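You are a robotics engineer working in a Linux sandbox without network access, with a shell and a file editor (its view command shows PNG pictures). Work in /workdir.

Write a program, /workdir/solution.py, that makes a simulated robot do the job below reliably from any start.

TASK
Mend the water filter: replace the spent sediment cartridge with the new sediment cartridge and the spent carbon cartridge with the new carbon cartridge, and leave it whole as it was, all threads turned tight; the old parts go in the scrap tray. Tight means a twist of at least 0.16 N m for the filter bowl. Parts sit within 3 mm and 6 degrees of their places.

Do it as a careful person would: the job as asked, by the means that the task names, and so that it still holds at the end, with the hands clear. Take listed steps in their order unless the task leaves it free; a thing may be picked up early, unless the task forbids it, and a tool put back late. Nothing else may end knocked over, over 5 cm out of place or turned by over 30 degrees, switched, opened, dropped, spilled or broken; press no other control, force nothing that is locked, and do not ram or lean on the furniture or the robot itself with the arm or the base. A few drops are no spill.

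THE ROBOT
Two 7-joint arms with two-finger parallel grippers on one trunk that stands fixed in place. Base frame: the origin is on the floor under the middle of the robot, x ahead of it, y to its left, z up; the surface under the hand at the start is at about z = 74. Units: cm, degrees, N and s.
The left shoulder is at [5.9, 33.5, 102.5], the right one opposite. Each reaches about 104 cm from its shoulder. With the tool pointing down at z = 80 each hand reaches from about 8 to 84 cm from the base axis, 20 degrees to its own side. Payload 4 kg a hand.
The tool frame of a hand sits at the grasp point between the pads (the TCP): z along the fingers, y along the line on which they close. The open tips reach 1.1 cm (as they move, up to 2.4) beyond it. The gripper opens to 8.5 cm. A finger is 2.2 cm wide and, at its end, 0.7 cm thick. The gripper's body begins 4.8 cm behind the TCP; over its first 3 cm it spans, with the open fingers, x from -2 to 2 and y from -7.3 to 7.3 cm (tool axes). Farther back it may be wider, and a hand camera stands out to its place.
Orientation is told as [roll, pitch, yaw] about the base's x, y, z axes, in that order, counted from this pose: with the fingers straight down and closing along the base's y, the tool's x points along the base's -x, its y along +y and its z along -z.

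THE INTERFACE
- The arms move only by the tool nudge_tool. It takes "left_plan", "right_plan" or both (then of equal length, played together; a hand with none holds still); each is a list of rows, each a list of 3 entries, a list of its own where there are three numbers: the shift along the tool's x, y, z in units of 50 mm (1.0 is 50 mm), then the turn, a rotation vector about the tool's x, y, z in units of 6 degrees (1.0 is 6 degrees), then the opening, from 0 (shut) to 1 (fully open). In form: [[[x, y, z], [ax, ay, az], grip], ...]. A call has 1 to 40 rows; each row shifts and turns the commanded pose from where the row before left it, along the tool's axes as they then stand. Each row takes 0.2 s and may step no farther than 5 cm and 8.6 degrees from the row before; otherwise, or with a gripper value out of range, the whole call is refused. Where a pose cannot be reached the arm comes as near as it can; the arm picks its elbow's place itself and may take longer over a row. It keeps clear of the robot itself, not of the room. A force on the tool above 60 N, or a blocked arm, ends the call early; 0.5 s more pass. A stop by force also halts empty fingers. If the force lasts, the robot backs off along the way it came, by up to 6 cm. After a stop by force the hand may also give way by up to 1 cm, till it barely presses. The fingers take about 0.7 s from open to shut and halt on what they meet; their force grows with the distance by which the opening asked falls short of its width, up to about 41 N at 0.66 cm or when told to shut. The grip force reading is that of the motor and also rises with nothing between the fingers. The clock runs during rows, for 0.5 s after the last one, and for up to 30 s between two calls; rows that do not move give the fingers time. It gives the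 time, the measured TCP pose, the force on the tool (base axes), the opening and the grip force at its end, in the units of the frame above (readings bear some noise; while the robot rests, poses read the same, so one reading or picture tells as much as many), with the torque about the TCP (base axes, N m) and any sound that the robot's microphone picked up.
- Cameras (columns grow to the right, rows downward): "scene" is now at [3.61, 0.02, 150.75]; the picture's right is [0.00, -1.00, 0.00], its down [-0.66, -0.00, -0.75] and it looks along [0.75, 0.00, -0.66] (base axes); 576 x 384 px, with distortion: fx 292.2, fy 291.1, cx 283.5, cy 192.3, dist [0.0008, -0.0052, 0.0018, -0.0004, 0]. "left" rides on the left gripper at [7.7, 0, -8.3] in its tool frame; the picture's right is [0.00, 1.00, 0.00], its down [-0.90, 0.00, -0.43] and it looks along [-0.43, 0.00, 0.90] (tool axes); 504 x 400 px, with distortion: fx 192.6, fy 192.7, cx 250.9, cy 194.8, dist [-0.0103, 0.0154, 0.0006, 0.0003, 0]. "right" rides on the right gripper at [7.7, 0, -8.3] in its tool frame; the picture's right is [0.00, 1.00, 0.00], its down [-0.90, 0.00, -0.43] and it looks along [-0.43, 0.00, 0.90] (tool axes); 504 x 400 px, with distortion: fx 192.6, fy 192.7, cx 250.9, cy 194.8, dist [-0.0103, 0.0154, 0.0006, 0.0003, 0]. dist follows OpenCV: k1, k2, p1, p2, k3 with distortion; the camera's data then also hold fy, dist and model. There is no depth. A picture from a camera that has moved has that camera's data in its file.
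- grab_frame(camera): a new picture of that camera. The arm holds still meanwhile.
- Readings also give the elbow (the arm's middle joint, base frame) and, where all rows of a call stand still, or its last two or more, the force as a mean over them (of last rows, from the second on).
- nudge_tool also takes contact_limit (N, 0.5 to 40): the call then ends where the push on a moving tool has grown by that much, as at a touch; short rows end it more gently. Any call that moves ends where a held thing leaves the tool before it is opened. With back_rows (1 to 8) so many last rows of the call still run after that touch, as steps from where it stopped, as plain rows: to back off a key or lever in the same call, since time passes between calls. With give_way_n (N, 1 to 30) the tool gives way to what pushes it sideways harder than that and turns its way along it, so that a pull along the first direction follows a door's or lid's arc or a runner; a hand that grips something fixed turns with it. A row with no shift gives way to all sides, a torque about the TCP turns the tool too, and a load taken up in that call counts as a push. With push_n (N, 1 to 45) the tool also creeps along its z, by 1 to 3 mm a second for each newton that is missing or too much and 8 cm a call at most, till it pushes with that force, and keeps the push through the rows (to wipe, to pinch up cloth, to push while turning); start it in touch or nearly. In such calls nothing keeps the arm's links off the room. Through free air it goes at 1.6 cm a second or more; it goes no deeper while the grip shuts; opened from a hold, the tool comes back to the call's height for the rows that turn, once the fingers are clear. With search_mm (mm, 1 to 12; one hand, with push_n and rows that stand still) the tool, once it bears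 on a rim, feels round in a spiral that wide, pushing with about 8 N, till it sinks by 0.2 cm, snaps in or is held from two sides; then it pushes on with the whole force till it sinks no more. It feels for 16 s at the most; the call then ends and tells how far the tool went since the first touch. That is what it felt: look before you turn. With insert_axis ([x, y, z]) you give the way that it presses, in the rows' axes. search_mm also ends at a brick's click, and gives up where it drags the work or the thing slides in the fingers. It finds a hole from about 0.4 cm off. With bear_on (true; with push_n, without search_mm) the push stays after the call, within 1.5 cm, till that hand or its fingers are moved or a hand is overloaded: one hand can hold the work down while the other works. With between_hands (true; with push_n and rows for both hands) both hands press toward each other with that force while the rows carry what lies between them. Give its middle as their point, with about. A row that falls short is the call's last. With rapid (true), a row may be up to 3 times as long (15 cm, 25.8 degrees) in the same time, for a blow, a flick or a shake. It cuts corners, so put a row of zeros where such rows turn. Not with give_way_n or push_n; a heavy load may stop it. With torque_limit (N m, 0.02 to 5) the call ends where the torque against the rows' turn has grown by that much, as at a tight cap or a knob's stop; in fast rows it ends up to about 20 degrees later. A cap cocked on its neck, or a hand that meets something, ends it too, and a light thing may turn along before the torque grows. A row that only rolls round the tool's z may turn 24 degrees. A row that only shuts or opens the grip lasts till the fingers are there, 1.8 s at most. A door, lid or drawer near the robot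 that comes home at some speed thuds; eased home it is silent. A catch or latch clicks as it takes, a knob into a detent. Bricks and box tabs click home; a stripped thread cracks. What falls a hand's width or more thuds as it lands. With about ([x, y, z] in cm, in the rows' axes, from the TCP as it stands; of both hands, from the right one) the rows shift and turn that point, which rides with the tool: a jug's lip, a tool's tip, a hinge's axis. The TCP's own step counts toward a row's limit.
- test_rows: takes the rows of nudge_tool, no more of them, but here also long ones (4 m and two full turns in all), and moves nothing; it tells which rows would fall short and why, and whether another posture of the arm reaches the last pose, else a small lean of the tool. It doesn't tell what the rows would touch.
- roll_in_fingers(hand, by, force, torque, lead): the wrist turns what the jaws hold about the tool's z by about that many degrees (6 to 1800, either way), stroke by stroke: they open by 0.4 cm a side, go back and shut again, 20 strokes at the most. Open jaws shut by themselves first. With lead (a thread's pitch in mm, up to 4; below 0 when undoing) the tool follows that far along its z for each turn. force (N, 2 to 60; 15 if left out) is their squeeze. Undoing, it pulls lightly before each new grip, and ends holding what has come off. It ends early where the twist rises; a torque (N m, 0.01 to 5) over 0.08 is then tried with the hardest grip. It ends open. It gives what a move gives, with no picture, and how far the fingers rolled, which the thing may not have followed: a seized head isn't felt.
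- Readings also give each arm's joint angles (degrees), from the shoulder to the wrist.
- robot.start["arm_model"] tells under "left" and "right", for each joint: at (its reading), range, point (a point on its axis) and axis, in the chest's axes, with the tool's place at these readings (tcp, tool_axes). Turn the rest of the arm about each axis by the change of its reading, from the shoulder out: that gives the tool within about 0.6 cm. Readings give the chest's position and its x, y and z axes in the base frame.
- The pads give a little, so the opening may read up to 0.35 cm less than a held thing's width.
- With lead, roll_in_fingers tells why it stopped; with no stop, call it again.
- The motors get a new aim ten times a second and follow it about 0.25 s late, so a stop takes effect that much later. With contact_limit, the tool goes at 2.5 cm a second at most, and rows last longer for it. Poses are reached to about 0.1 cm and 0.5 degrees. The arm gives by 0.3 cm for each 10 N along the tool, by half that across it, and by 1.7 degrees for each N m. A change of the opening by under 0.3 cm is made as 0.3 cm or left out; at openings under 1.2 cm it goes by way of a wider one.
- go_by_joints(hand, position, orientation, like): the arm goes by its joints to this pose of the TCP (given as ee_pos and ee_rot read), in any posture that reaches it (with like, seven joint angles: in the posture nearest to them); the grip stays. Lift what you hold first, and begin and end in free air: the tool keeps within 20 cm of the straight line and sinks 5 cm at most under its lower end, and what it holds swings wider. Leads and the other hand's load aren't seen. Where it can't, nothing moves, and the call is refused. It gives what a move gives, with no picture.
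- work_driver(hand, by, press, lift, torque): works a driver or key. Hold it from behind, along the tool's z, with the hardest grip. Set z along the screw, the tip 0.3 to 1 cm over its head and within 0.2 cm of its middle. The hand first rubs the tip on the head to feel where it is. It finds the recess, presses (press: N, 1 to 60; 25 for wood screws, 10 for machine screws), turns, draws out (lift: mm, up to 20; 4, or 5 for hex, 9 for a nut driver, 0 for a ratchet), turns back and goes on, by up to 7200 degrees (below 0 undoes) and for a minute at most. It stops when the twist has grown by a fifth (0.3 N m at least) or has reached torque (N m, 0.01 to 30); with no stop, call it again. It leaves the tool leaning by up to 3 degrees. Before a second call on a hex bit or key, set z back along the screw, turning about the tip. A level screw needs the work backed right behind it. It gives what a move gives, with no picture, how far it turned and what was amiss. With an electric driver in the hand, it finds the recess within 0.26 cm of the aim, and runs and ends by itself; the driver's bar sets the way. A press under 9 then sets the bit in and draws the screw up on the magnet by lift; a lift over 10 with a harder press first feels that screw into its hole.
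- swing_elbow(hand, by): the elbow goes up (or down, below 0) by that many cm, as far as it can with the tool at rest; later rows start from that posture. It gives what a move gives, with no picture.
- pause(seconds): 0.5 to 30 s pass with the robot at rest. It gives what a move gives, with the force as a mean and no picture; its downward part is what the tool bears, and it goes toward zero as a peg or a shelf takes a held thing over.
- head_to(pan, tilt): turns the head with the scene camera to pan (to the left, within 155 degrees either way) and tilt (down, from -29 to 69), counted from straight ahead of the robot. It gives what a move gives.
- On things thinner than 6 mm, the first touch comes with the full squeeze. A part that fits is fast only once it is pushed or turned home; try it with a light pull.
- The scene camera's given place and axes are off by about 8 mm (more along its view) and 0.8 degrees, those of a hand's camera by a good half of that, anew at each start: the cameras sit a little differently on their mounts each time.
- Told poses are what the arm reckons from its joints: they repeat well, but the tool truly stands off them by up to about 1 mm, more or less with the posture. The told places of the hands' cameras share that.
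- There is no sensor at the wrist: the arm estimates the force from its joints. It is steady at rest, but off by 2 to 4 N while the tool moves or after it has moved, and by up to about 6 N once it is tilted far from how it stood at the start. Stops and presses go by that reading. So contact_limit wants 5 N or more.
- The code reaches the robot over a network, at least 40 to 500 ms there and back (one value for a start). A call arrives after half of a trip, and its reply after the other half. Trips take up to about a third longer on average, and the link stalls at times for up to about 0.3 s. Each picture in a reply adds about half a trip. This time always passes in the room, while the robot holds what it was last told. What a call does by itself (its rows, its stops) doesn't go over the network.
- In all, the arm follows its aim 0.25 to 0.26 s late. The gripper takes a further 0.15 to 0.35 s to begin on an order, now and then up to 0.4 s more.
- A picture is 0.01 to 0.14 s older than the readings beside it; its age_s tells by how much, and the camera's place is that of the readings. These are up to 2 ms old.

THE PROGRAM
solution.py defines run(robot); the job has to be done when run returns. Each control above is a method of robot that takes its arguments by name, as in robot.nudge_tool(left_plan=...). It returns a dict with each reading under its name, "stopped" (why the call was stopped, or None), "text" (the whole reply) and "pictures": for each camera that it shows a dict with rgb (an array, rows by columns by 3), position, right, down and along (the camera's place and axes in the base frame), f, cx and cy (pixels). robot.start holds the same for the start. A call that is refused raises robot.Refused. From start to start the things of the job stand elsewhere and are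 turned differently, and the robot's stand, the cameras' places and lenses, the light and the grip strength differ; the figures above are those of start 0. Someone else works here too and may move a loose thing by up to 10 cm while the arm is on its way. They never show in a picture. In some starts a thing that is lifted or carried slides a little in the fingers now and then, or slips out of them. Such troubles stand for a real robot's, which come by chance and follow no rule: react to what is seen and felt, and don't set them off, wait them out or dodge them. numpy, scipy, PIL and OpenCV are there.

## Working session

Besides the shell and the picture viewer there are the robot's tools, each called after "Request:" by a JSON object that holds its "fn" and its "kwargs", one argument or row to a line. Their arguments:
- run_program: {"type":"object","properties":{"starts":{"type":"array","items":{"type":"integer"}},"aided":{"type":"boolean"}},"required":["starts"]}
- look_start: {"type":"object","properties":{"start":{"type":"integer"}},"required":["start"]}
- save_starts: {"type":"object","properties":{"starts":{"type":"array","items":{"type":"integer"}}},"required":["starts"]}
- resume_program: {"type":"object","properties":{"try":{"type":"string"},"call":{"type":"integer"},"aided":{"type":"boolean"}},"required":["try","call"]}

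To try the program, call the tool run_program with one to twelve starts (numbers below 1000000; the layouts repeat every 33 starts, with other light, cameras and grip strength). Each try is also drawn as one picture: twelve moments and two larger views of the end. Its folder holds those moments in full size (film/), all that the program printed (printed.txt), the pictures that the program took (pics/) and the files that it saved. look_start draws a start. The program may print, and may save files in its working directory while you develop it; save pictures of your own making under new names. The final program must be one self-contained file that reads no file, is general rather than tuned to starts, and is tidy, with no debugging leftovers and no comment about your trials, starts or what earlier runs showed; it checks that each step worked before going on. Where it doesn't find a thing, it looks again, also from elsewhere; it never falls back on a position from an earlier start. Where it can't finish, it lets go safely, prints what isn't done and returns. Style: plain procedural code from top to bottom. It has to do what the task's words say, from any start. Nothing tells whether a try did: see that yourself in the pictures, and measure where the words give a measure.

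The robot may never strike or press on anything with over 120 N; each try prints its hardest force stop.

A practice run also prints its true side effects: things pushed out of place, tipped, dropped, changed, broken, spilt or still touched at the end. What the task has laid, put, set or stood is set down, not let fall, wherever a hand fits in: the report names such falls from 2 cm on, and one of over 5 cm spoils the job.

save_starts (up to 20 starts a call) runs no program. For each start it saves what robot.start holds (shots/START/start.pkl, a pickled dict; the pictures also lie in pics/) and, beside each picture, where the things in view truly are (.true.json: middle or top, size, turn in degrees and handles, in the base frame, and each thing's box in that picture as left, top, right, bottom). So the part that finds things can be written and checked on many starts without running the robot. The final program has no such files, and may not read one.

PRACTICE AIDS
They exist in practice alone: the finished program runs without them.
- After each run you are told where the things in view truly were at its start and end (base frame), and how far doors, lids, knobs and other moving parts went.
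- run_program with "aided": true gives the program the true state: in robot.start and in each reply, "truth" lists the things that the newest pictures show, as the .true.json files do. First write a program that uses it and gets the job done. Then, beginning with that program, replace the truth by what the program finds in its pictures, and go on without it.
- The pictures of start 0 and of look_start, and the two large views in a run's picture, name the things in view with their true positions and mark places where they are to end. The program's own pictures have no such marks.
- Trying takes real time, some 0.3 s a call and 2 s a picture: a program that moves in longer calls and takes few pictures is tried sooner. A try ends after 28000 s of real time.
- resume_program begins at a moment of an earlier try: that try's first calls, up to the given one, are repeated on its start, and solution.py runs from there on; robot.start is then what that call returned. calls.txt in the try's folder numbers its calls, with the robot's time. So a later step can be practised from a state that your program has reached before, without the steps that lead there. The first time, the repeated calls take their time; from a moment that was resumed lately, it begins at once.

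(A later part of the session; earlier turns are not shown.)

```bash
cd /workdir/dev && wc -l p_*.py && cat p_0head.py p_1see.py
```

```text
  149 p_0head.py
  338 p_1see.py
  329 p_2arm.py
  294 p_3plan.py
  423 p_4job.py
 1533 total
"""Replace both cartridges of a two-stage water filter.

For each socket: unscrew the bowl and stand it on the table, lay the spent cartridge in the scrap
tray, seat the new one, and screw the bowl on again until it is felt to be tight.
Things are found by colour and measured by fitting the outlines of simple solids to the pictures.
Units: cm, degrees, N. The z of a bowl or a cartridge is its long axis, from foot to top.
"""
import cv2
import numpy as np
from scipy.spatial.transform import Rotation

TABLE = 74.0
SEATED = 8.9                   # heights over the table: the middle of a cartridge in its socket,
BOWL_HOME = 4.6                # the rim of a tight bowl,
BOWL_LOOSE = 5.5               # and the rim of one that only rests on the thread
HEADROOM = 89.0                # above this height a hand is clear of all but the leaflet
SOCKETS = {'sediment': -5.5, 'carbon': 5.5}
PITCH = 0.3
THREAD = 1090.0                # degrees from loose to tight
TIGHT = 0.3                    # N m, with a margin over what is asked
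FULL_OPENING = 8.5
MAX_CROSSING = 26.0            # how far a hand may reach over to the other one's side
MIN_SPAN, MAX_SPAN = 27.0, 72.4        # from shoulder to wrist, short of the elbow's ends
MIN_PITCH = 7.0                # of the upper arm; nearer to the vertical the shoulder flips over
SURE = 0.55                    # the least figure for which a fitted thing counts as seen
UP = np.array([0.0, 0.0, 1.0])
DOWN = np.diag([-1.0, 1.0, -1.0])
HANDS = {'left': 1, 'right': -1}

# Solids: (shape, centre, half sizes, colour). Those without a colour count only as obstacles.
MANIFOLD = [('box', (0, 0, 1.0), (11.47, 4.78, 0), 'steel'),
            ('box', (0, 0, 2.54), (9.18, 2.98, 1.5), 'dark'),
            ('box', (0, 0, 2.4), (11.2, 0.9, 0.9), None),
            ('tube', (-5.5, 0, 5.0), (2.2, 2.2, 1.2), None),
            ('tube', (5.5, 0, 5.0), (2.2, 2.2, 1.2), None)]
BOWL = [('tube', (0, 0, 0.9), (2.87, 2.87, 0.9), 'blue'),
        ('tube', (0, 0, 5.0), (2.15, 2.15, 4.25), 'glass')]
TRAY = ([('box', (0, 0, 1.75), (8.5, 7.0, 1.75), 'red'), ('box', (0, 0, 0.2), (8.0, 6.5, 0.2), None)]
        + [('box', (8.0 * side, 0, 1.7), (0.3, 6.8, 1.6), None) for side in (-1, 1)]
        + [('box', (0, 6.5 * side, 1.7), (8.3, 0.3, 1.6), None) for side in (-1, 1)])
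LEAFLET = [('box', (0, 0, 0), (21.0, 15.0, 0), 'paper'), ('box', (0, -2, -4.3), (21.0, 12.0, 4.0), None)]
TABLE_TOP = np.array([40.5, 60.0, 0.0])
WALL = [('box', (30, 67, 60), (53, 10, 60), None)]      # along the table's left edge, with a margin
RESTING_ARM = [('tube', (0, 0, 20), (10, 10, 22), None)]
FURNITURE = {'leaflet': LEAFLET, 'manifold': MANIFOLD, 'tray': TRAY}
CARTRIDGES = {'new sediment': 'white', 'new carbon': 'black', 'spent sediment': 'brown', 'spent carbon': 'grey'}
ROUNDING = {'dark': 0.4, 'blue': 0.22, **dict.fromkeys(CARTRIDGES.values(), 0.1)}      # radii of the solids' edges

things = {}                    # name -> dict(solids, centre, axes, holder, ...)
mounts = {camera: np.zeros(6) for camera in ('left', 'right', 'scene')}      # corrections to the cameras' places
wood_tint = {}
arms = {}
state = {}


class Mishap(Exception):
    """A step did not go as planned."""


# ---------------------------------------------------------------- geometry

def unit(v):
    return v / np.linalg.norm(v, axis=-1, keepdims=True)


def turn_about(axis, degrees):
    return Rotation.from_rotvec(np.multiply.outer(np.radians(degrees), axis)).as_matrix()


def level(heading):
    """The horizontal unit vector with this heading."""
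    return turn_about(UP, heading)[..., 0]


def heading_of(v):
    return np.degrees(np.arctan2(v[..., 1], v[..., 0]))


def wrapped(degrees):
    return (degrees + 180) % 360 - 180


def axes_around(z):
    """Right-handed axes with this z; their x is level."""
    x = unit(np.cross(UP if abs(z[2]) < 0.999 else [0, 1, 0], z))
    return np.column_stack([x, np.cross(z, x), z])


def ramp(x, low, high):
    return np.clip((x - low) / (high - low), 0, 1)


def solids_of(name):
    if name in CARTRIDGES:
        return [('tube', (0, 0, 0), (1.55, 1.55, 4.53), CARTRIDGES[name])]
    return FURNITURE.get(name, BOWL)


def new_thing(solids, centre, axes):
    return dict(solids=solids, centre=np.array(centre, float), axes=np.array(axes, float), holder=None, rough=True)


def distance_to_solid(thing, solid, points):
    shape, centre, half, _ = solid
    local = (points - thing['centre']) @ thing['axes'] - centre
    if shape == 'box':
        gap = np.abs(local) - half
    else:
        gap = np.stack([np.hypot(local[..., 0], local[..., 1]) - half[0], np.abs(local[..., 2]) - half[2]], -1)
    return np.linalg.norm(np.maximum(gap, 0), axis=-1) + np.minimum(gap.max(-1), 0)


def distance_to_things(others, points):
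    """The distance from each point to the nearest of these things; the tray's red hull is hollow."""
    nearest = np.full(points.shape[:-1], 99.0)
    for thing in others:
        for solid in thing['solids']:
            if solid[3] != 'red':
                nearest = np.minimum(nearest, distance_to_solid(thing, solid, points))
    return nearest


def tip_reach(opening):
    """How far the finger tips stand beyond the TCP."""
    return 2.4 - 1.3 * (max(opening - 0.8, 0) / 7.7) ** 2


def gripper_balls(opening):
    """Rows of x, y, z, radius in the tool frame that fill out the fingers, hand, camera and wrist."""
    tip, pad = tip_reach(opening), opening / 2
    balls = []
    for side in (-1, 1):
        balls += [(x, side * (pad + 0.35), tip - 0.25, 0.35) for x in (-0.85, 0, 0.85)]
        balls += [(x, side * (pad + r), tip - back, r) for x in (-0.6, 0.6) for back, r in ((1.1, 0.5), (2.0, 0.6), (3.0, 0.7))]
        balls += [(x, side * (pad + out), tip - back, r) for x in (-0.7, 0.7) for out, back, r in ((1.4, 4.3, 1.2), (2.2, 5.8, 1.3))]
        balls += [(x, side * (pad / 2 + 1.2), -4.9, 1.0) for x in (-1.0, 1.0)]
        balls += [(0, side * (pad / 2 + 3.4), -7.0, 2.0), (0, side * 1.6, -7.2, 2.4)]
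    balls += [(0, 0, z, 4.0) for z in (-10, -13)] + [(0, 0, z, 4.8) for z in (-17, -22, -27, -32)]
    balls += [(7.7, 0, -9.3, 2.4), (5.0, 0, -11.5, 2.0)] + [(5.8, y, -16.5, 2.6) for y in (-2.6, 0, 2.6)]
    return np.array(balls)


def load_balls(solids, centre, axes):
    """Balls along the walls of a bowl or cartridge in this pose."""
    points = [np.add(middle, (half[0] - 0.4) * level(angle) + z * (half[2] - 0.4) * UP)
              for _, middle, half, _ in solids for angle in range(0, 360, 60) for z in (-1, 0, 1)]
    return np.column_stack([points @ axes.T + centre, np.full(len(points), 0.5)])



# ---------------------------------------------------------------- pictures

def project(view, points, mount=None):
    """Pixels of base-frame points; those behind the camera come out far off the picture."""
    mount = mounts[view['camera']] if mount is None else mount
    seen = (points - view['eye']) @ (Rotation.from_rotvec(mount[:3]).as_matrix() @ view['axes']).T + mount[3:]
    x, y = np.moveaxis(np.clip(seen[..., :2] / np.maximum(seen[..., 2:], 1e-3), -3, 3), -1, 0)
    k1, k2, p1, p2, k3 = view['dist']
    r2 = np.minimum(x * x + y * y, 3.5)
    radial = 1 + r2 * (k1 + r2 * (k2 + r2 * k3))
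    return np.stack([x * radial + 2 * p1 * x * y + p2 * (r2 + 2 * x * x),
                     y * radial + p1 * (r2 + 2 * y * y) + 2 * p2 * x * y], -1) * view['focal'] + view['middle']


def sample(image, pixels, outside=0.0):
    """Interpolated values of an image at an array of pixels."""
    flat = pixels.reshape(-1, 2).astype(np.float32)
    grid = np.resize(flat, (len(flat) // 1024 + 1, 1024, 2))
    values = cv2.remap(image, grid, None, cv2.INTER_LINEAR, borderMode=cv2.BORDER_CONSTANT, borderValue=(outside,) * 3)
    return values.reshape(-1, *image.shape[2:])[:len(flat)].reshape(pixels.shape[:-1] + image.shape[2:])


def open_part(view, balls):
    """A mask of the pixels that these balls (base frame) leave free."""
    height, width = view['rgb'].shape[:2]
    pixels = np.stack(np.meshgrid(np.arange(2, width, 4), np.arange(2, height, 4)), -1)
    rays = unit(np.dstack([(pixels - view['middle']) / view['focal'], np.ones(pixels.shape[:2])])) @ view['axes']
    towards = balls[:, :3] - view['eye']
    span = np.linalg.norm(towards, axis=1)
    far = span > balls[:, 3] + 1
    covered = rays @ unit(towards[far]).T > np.sqrt(1 - ((balls[far, 3] + 0.3) / span[far]) ** 2)
    mask = cv2.resize((~covered.any(-1)).astype(np.float32), (width, height))
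    return cv2.erode(mask, np.ones((5, 5), np.uint8), borderValue=0)


def develop(picture, camera, balls):
    """A picture with its camera's data and a map of likeness for each colour, judged against the table's wood."""
    axes = Rotation.from_matrix(np.array([picture['right'], picture['down'], picture['along']], float)).as_matrix()
    rgb = cv2.GaussianBlur(picture['rgb'].astype(np.float32), (0, 0), 0.7)
    view = dict(camera=camera, rgb=rgb, axes=axes, eye=np.array(picture['position'], float),
                focal=np.array([picture['f'], picture.get('fy', picture['f'])]),
                middle=np.array([picture['cx'], picture['cy']]), dist=picture.get('dist', np.zeros(5)))
    view['free'] = open_part(view, balls)
    log = np.log(rgb + 4)
    red, cool, light = log[..., 0] - log[..., 1], log[..., 2] - log[..., 0], log[..., 1]
    table = project(view, np.stack(np.meshgrid(np.arange(46, 80, 0.7), np.arange(-45, 45, 0.7), TABLE), -1).reshape(-1, 3))
    table = table[sample(view['free'], table) > 0.9]
    if len(table) < 300:
        table = np.argwhere(view['free'] > 0.9)[::50, ::-1]
    tones = sample(np.dstack([red, cool, light]), table)
    if camera not in wood_tint:
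        warm = tones[(tones[:, 1] < np.percentile(tones[:, 1], 70)) & (tones[:, 0] < np.median(tones[:, 0]) + 0.2)]
        wood_tint[camera] = np.median(warm[:, :2], axis=0)
    wooden = np.abs(tones[:, :2] - wood_tint[camera]).sum(1) < 0.2
    red, cool = red - wood_tint[camera][0], cool - wood_tint[camera][1]
    light = light - np.median(tones[wooden if wooden.sum() > 50 else slice(None), 2])
    neutral = ramp(cool, 0.15, 0.3) * ramp(cool, 0.95, 0.75)
    view['cool'] = cool
    view['maps'] = dict(wood=ramp(np.abs(cool), 0.3, 0.17) * ramp(light, -0.7, -0.4),
                        steel=neutral * ramp(light, -0.55, -0.25), paper=neutral * ramp(light, -0.3, 0.0),
                        white=neutral * ramp(light, -0.35, 0.05), dark=neutral * ramp(light, 0.0, -0.3),
                        black=neutral * ramp(light, -0.2, -0.45), grey=neutral * ramp(light, 0.25, 0.0) * ramp(light, -1.3, -0.9),
                        brown=ramp(red - cool / 2, 0.13, 0.22) * ramp(red, 0.5, 0.38),
                        glass=ramp(cool, 0.08, 0.2) * ramp(cool, 0.95, 0.75) * ramp(light, -0.9, -0.6),
                        blue=ramp(cool, 0.7, 0.95), red=ramp(red, 0.35, 0.55))
    return view


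def outline(solid, eye):
    """Points and tangents along a solid's silhouette, with the eye given in the thing's own frame."""
    shape, centre, half, colour = solid
    rounding = ROUNDING.get(colour, 0)
    half, eye = np.array(half, float) - rounding, eye - centre
    points, tangents = [], []
    if shape == 'box':
        for along in range(3):
            a, b = (along + 1) % 3, (along + 2) % 3
            steps = np.linspace(-1, 1, min(int(half[along] * 2.4), 28) + 2)[1:-1] * max(half[along] - 0.3, 0)
            for sa, sb in ((1, 1), (1, -1), (-1, 1), (-1, -1)):
                if (sa * eye[a] > half[a]) != (sb * eye[b] > half[b]):
                    edge = np.zeros((len(steps), 3))
                    edge[:, along], edge[:, a], edge[:, b] = steps, sa * half[a], sb * half[b]
                    points += list(edge)
                    tangents += [np.eye(3)[along]] * len(steps)
    else:
        radius, length = half[0], half[2]
        facing = np.arctan2(eye[1], eye[0])
        spread = np.arccos(min(1, radius / (np.hypot(eye[0], eye[1]) + 1e-9)))
        for end in (-1, 1):
            for angle in np.linspace(-np.pi, np.pi, int(radius * 16), endpoint=False):
                if (abs(angle) < spread) != (end * eye[2] > length):
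                    c, s = np.cos(facing + angle), np.sin(facing + angle)
                    points.append((radius * c, radius * s, end * length))
                    tangents.append((-s, c, 0))
            for z in np.linspace(-1, 1, int(length * 4) + 2)[1:-1] * length if spread > 0.5 else []:
                points.append((radius * np.cos(facing + end * spread), radius * np.sin(facing + end * spread), z))
                tangents.append(UP)
    points, tangents = np.array(points), np.array(tangents, float)
    outward = unit(np.cross(tangents, eye - points))
    return centre + points + rounding * outward * np.sign((outward * points).sum(1))[:, None], tangents


def in_sight(view, points, own, blockers):
    """Which points of a solid are in the picture with neither the robot nor another solid of these things before them."""
    steps = np.minimum(np.arange(0.4, 24, 0.6), np.linalg.norm(view['eye'] - points, axis=1)[:, None])
    path = points[:, None] + unit(view['eye'] - points)[:, None] * steps[..., None]
    clear = sample(view['free'], project(view, points)) > 0.9
    for thing in blockers:
        for solid in thing['solids']:
            if solid[3] != 'red' and not (thing is blockers[0] and solid is own):
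                clear &= distance_to_solid(thing, solid, path).min(1) > 0.1
    return clear


def match_edges(view, thing, others, reach):
    """Outline points of a thing (own frame), their normals in the picture, the edges found near them, and weights."""
    found = []
    offsets = np.arange(-reach - 3, reach + 3.01, 0.5)
    for solid in thing['solids']:
        if solid[3] is None:
            continue
        local, tangents = outline(solid, (view['eye'] - thing['centre']) @ thing['axes'])
        points = local @ thing['axes'].T + thing['centre']
        clear = in_sight(view, points, solid, [thing] + others)
        if not clear.any():
            continue
        local, tangents, points = local[clear], tangents[clear], points[clear]
        pixels = project(view, points)
        along = unit(project(view, points + 0.01 * tangents @ thing['axes'].T) - pixels + 1e-9)
        normals = along[:, ::-1] * [1, -1]
        inside = project(view, thing['axes'] @ solid[1] + thing['centre'])
        normals *= np.where(((pixels - inside) * normals).sum(1) < 0, -1, 1)[:, None]
        lines = pixels[:, None] + normals[:, None] * offsets[:, None]
        colours = sum(sample(view['rgb'], lines + k * along[:, None]) for k in (-1, 0, 1)) / 3
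        like = sample(view['maps'][solid[3]], lines)
        slope = np.linalg.norm(colours[:, 2:] - colours[:, :-2], axis=-1)
        before, middle, after = slope[:, 4:-6], slope[:, 5:-5], slope[:, 6:-4]
        inner, outer = (like[:, :-12] + like[:, 2:-10]) / 2, (like[:, 12:] + like[:, 10:-2]) / 2
        merit = ramp(middle, 2, 14) * (0.1 + 0.9 * inner) * (1 - 0.6 * outer) * (middle >= before) * (middle > after)
        merit *= sample(view['free'], lines[:, 6:-6]) > 0.9
        best = (merit * np.exp(-0.5 * (offsets[6:-6] / reach) ** 2) * middle ** 0.3).argmax(1)
        rows = np.arange(len(best))
        a, b, c = before[rows, best], middle[rows, best], after[rows, best]
        shift = offsets[6:-6][best] + np.clip(0.25 * (a - c) / np.minimum(a - 2 * b + c, -1e-6), -0.25, 0.25)
        found.append((local, normals, pixels + normals * shift[:, None], merit[rows, best]))
    return [np.concatenate(column) for column in zip(*found)] if found else None


def shifted(thing, step):
    """The thing moved by step: a rotation vector about its centre, then a shift."""
    return dict(thing, centre=thing['centre'] + step[3:], axes=Rotation.from_rotvec(step[:3]).as_matrix() @ thing['axes'])


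def fit(views, thing, freedom, others=(), reaches=(10, 6, 4, 2.5, 2.5), calibrate=None):
    """Move a thing until its outline lies on the edges in the views.

    freedom has a row for each way in which it may move, of the size that is to be expected.
    With calibrate, that camera's mount is fitted too. Returns the thing, the share of its visible
    outline that lies on fitting edges, and the number of outline points in sight.
    """
    count = len(freedom)
    mount_size = np.repeat([0.006, 0.3], 3)
    x = np.r_[np.zeros(count), mounts[calibrate] / mount_size] if calibrate else np.zeros(count)
    matches = []

    def errors(x):
        moved = shifted(thing, x[:count] @ freedom)
        return np.concatenate([((project(view, local @ moved['axes'].T + moved['centre'],
                                         x[count:] * mount_size if view['camera'] == calibrate else None) - edges) * normals).sum(1)
                               for view, (local, normals, edges, _) in matches])

    for reach in reaches:
        matches = [(view, match_edges(view, shifted(thing, x[:count] @ freedom), list(others), reach)) for view in views]
        matches = [m for m in matches if m[1]]
        if not matches:
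            return thing, 0.0, 0
        merit = np.concatenate([m[1][3] for m in matches])
        slopes = np.column_stack([errors(x + 1e-4 * e) for e in np.eye(len(x))])
        slopes = (slopes - errors(x)[:, None]) / 1e-4
        for width in (0.8, 0.5, 0.3, 0.25):
            error = errors(x)
            weight = merit / (1 + (error / (width * reach)) ** 2) ** 2
            x = x - np.linalg.solve(slopes.T @ (slopes * weight[:, None]) + np.eye(len(x)), slopes.T @ (weight * error) + x)
        if calibrate:
            mounts[calibrate] = x[count:] * mount_size
    return shifted(thing, x[:count] @ freedom), np.mean((np.abs(errors(x)) < 1.3) & (merit > 0.15)), len(merit)



# ---------------------------------------------------------------- finding things

def find_table(view):
    """The pose of the table: that in which wood lies just within its edges and something else just beyond."""
    steps = np.linspace(-0.95, 0.95, 24)
    sides = level(np.arange(0, 360, 90))
    rim = np.concatenate([(side + np.outer(steps, np.cross(UP, side))) * TABLE_TOP for side in sides])
    outward = np.repeat(sides, len(steps), axis=0)
    centres = np.stack(np.meshgrid(np.arange(60.0, 100), np.arange(-22.0, 22), TABLE), -1).reshape(-1, 3)
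    tone = np.log(view['rgb'] + 4)
    found = []
    for axes in turn_about(UP, np.arange(-9, 10, 3)):
        inner, outer = (project(view, centres[:, None] + (rim + gap * outward) @ axes.T) for gap in (-1.5, 1.5))
        contrast = np.minimum(np.abs(sample(tone, inner) - sample(tone, outer)).max(-1), 0.3)
        scores = (contrast * sample(view['maps']['wood'] * view['free'], inner)).mean(1)
        found.append((scores.max(), dict(centre=centres[scores.argmax()], axes=axes)))
    return max(found, key=lambda entry: entry[0])[1]


def from_table_edge(points):
    table = things['table']
    return (TABLE_TOP - np.abs((points - table['centre']) @ table['axes']))[..., :2].min(-1)


def stances(name):
    """The ways in which a thing may rest on the table: (axes, height of its centre)."""
    if name in FURNITURE:
        return [(turn_about(UP, turn) @ things[name]['axes'], things[name]['centre'][2]) for turn in range(-90, 90, 6)]
    if name in CARTRIDGES:
        return [(np.eye(3), TABLE + 4.8)] + [(axes_around(level(h)), TABLE + 1.7) for h in range(0, 180, 12)]
    return [(np.eye(3), TABLE)] + [(axes_around(unit(level(h) - 0.08 * UP)), TABLE + 2.9) for h in range(0, 360, 15)]


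def marks(thing):
    """Each coloured solid with points within it and points just around it."""
    spread = np.random.default_rng(0).uniform(-1, 1, (600, 3))
    for solid in thing['solids']:
        _, centre, half, colour = solid
        if colour:
            rest = [dict(thing, solids=[s for s in thing['solids'] if s is not solid and s[3]])]
            within, around = ((centre + spread * size) @ thing['axes'].T + thing['centre']
                              for size in (np.multiply(half, 0.95), half + 2.5 * np.sign(half)))
            within = within[(distance_to_solid(thing, solid, within) < 1e-6) & (distance_to_things(rest, within + UP) > 0)]
            around = around[(distance_to_solid(thing, solid, np.array([around, around - 1.5 * UP])).min(0) > 1.0)
                            & (around[:, 2] > TABLE) & (distance_to_things(rest, around) > 0)]
            count = 24 if max(half) < 8 else 60
            yield solid, within[:count], around[:count]


def unexplained(view, others):
    """A mask of the pixels that show neither the robot nor one of these things, the tray aside."""
    mask = view['free'].copy()
    corners = np.array(np.meshgrid([-1, 1], [-1, 1], [-1, 1])).reshape(3, -1).T
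    rims = np.array([level(a) + z * UP for a in range(0, 360, 30) for z in (-1, 1)])
    for thing in others:
        for shape, centre, half, colour in thing['solids']:
            points = (centre + (corners if shape == 'box' else rims) * half) @ thing['axes'].T + thing['centre']
            if colour not in (None, 'red') and ((points - view['eye']) @ view['axes'][2]).min() > 1:
                cv2.fillConvexPoly(mask, cv2.convexHull(project(view, points).astype(np.int32)), 0)
    return mask


def likely_poses(views, solids, rests, others, count):
    """The poses on the table that best suit the colours in the views, with their scores."""
    cell = 0.7
    grid = np.stack(np.meshgrid(np.arange(22, 118, cell), np.arange(-75, 75, cell), 0, indexing='ij'), -1)[:, :, 0]
    masks = [unexplained(view, others) for view in views]
    layers = {}

    def likeness(colour, points):
        total = 0
        for x, y, z in points:
            if (colour, round(z)) not in layers:
                seen = sum(sample(np.dstack([view['maps'][colour] * mask, mask]), project(view, grid + round(z) * UP))
                           for view, mask in zip(views, masks))
                layers[colour, round(z)] = seen[..., 0] / np.maximum(seen[..., 1], 1)
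            total = total + np.roll(layers[colour, round(z)], (-round(x / cell), -round(y / cell)), (0, 1))
        return total / max(len(points), 1)

    scores = np.array([np.mean([likeness(colour, within) * (0.6 + 0.4 * likeness('wood', around)) - 0.7 * likeness(colour, around)
                                for (*_, colour), within, around in marks(new_thing(solids, height * UP, axes))], axis=0)
                       for axes, height in rests])
    scores *= (from_table_edge(grid) > 0) & (np.hypot(grid[..., 0], grid[..., 1]) < 104)
    poses = []
    while len(poses) < count and scores.max() > 0.08:
        k, i, j = np.unravel_index(scores.argmax(), scores.shape)
        poses.append((new_thing(solids, grid[i, j] + rests[k][1] * UP, rests[k][0]), scores.max()))
        alike = [np.abs(axes.T @ rests[k][0]).diagonal().min() > 0.75 for axes, _ in rests]
        scores[alike, max(i - 5, 0):i + 6, max(j - 5, 0):j + 6] = 0
    return poses


def filled(views, thing, others):
    """How well the part of a thing that is in sight has its colours."""
    shares = []
    for solid, within, _ in marks(thing):
        seen = np.concatenate([sample(view['maps'][solid[3]], project(view, within))[in_sight(view, within, solid, [thing] + others)]
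                               for view in views])
        shares += [seen.mean()] if len(seen) > 2 else []
    return np.mean(shares) if shares else 0.0


def leeway(turn, shift, tilt=0.0, rise=0.0):
    """Freedom for fit: degrees about the vertical, cm along the table, degrees of tilt and cm of height."""
    sizes = np.r_[np.radians([tilt, tilt, turn]), shift, shift, rise]
    return np.diag(sizes)[sizes > 0]


def model_of(name):
    """A thing as it is to be fitted: the manifold includes what is in its sockets."""
    parts = [(shape, centre + part['local'][0], half, colour if colour == 'blue' else None)
             for part in things.values() if part['holder'] == name for shape, centre, half, colour in part['solids']]
    return dict(things[name], solids=things[name]['solids'] + parts)


def all_but(name):
    return [thing for other, thing in things.items() if name not in (other, thing['holder'])]


def measure(views, name, guess, freedom, **options):
    """The guess fitted to the views, and a figure from 0 to 1 for how surely the thing is there."""
    options.setdefault('reaches', (4, 3, 2.5) if views[0]['camera'] == 'scene' else (12, 8, 6, 4, 2.5, 2.5))
    others = [thing for thing in all_but(name) if np.linalg.norm(thing['centre'] - guess['centre']) < 45]
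    found, share, count = fit(views, guess, freedom, others, **options)
    return dict(found, points_seen=count), share * ramp(count, 5, 25) * ramp(filled(views, found, others), 0.1, 0.6)


def search(views, name):
    """The likeliest pose of a thing anywhere on the table, and how sure it is."""
    freedom = leeway(15, 2) if name in FURNITURE else leeway(15, 2, 15, 1.5) if len(views) > 1 else leeway(15, 2, 0, 0.5)
    found = [measure(views, name, guess, freedom) + (score,)
             for guess, score in likely_poses(views, model_of(name)['solids'], stances(name), all_but(name), 5)]
    return max(found, key=lambda entry: entry[1] * entry[2] ** 0.5, default=(None, 0.0))[:2]


def free_room(view):
    """Points on the table, and how far each is from anything that is not plain wood."""
    cell = 0.5
    grid = np.stack(np.meshgrid(np.arange(28, 90, cell), np.arange(-55, 55, cell), TABLE, indexing='ij'), -1)[:, :, 0]
    pixels = project(view, grid)
    tone = np.log(sample(view['rgb'], pixels) + 4)
    contrast = np.abs(tone - cv2.GaussianBlur(tone, (0, 0), 2)).max(-1)
    plain = (sample((view['maps']['wood'] + view['maps']['white']) * view['free'], pixels) > 0.4) & (contrast < 0.07)
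    plain = cv2.medianBlur(np.pad(plain[2:-2, 2:-2], 2).astype(np.uint8), 3) * (contrast < 0.12).astype(np.uint8)
    room = cv2.distanceTransform(plain, cv2.DIST_L2, 5) * cell
    return grid[::4, ::4].reshape(-1, 3), np.minimum(room, from_table_edge(grid) - 2)[::4, ::4].ravel()
```

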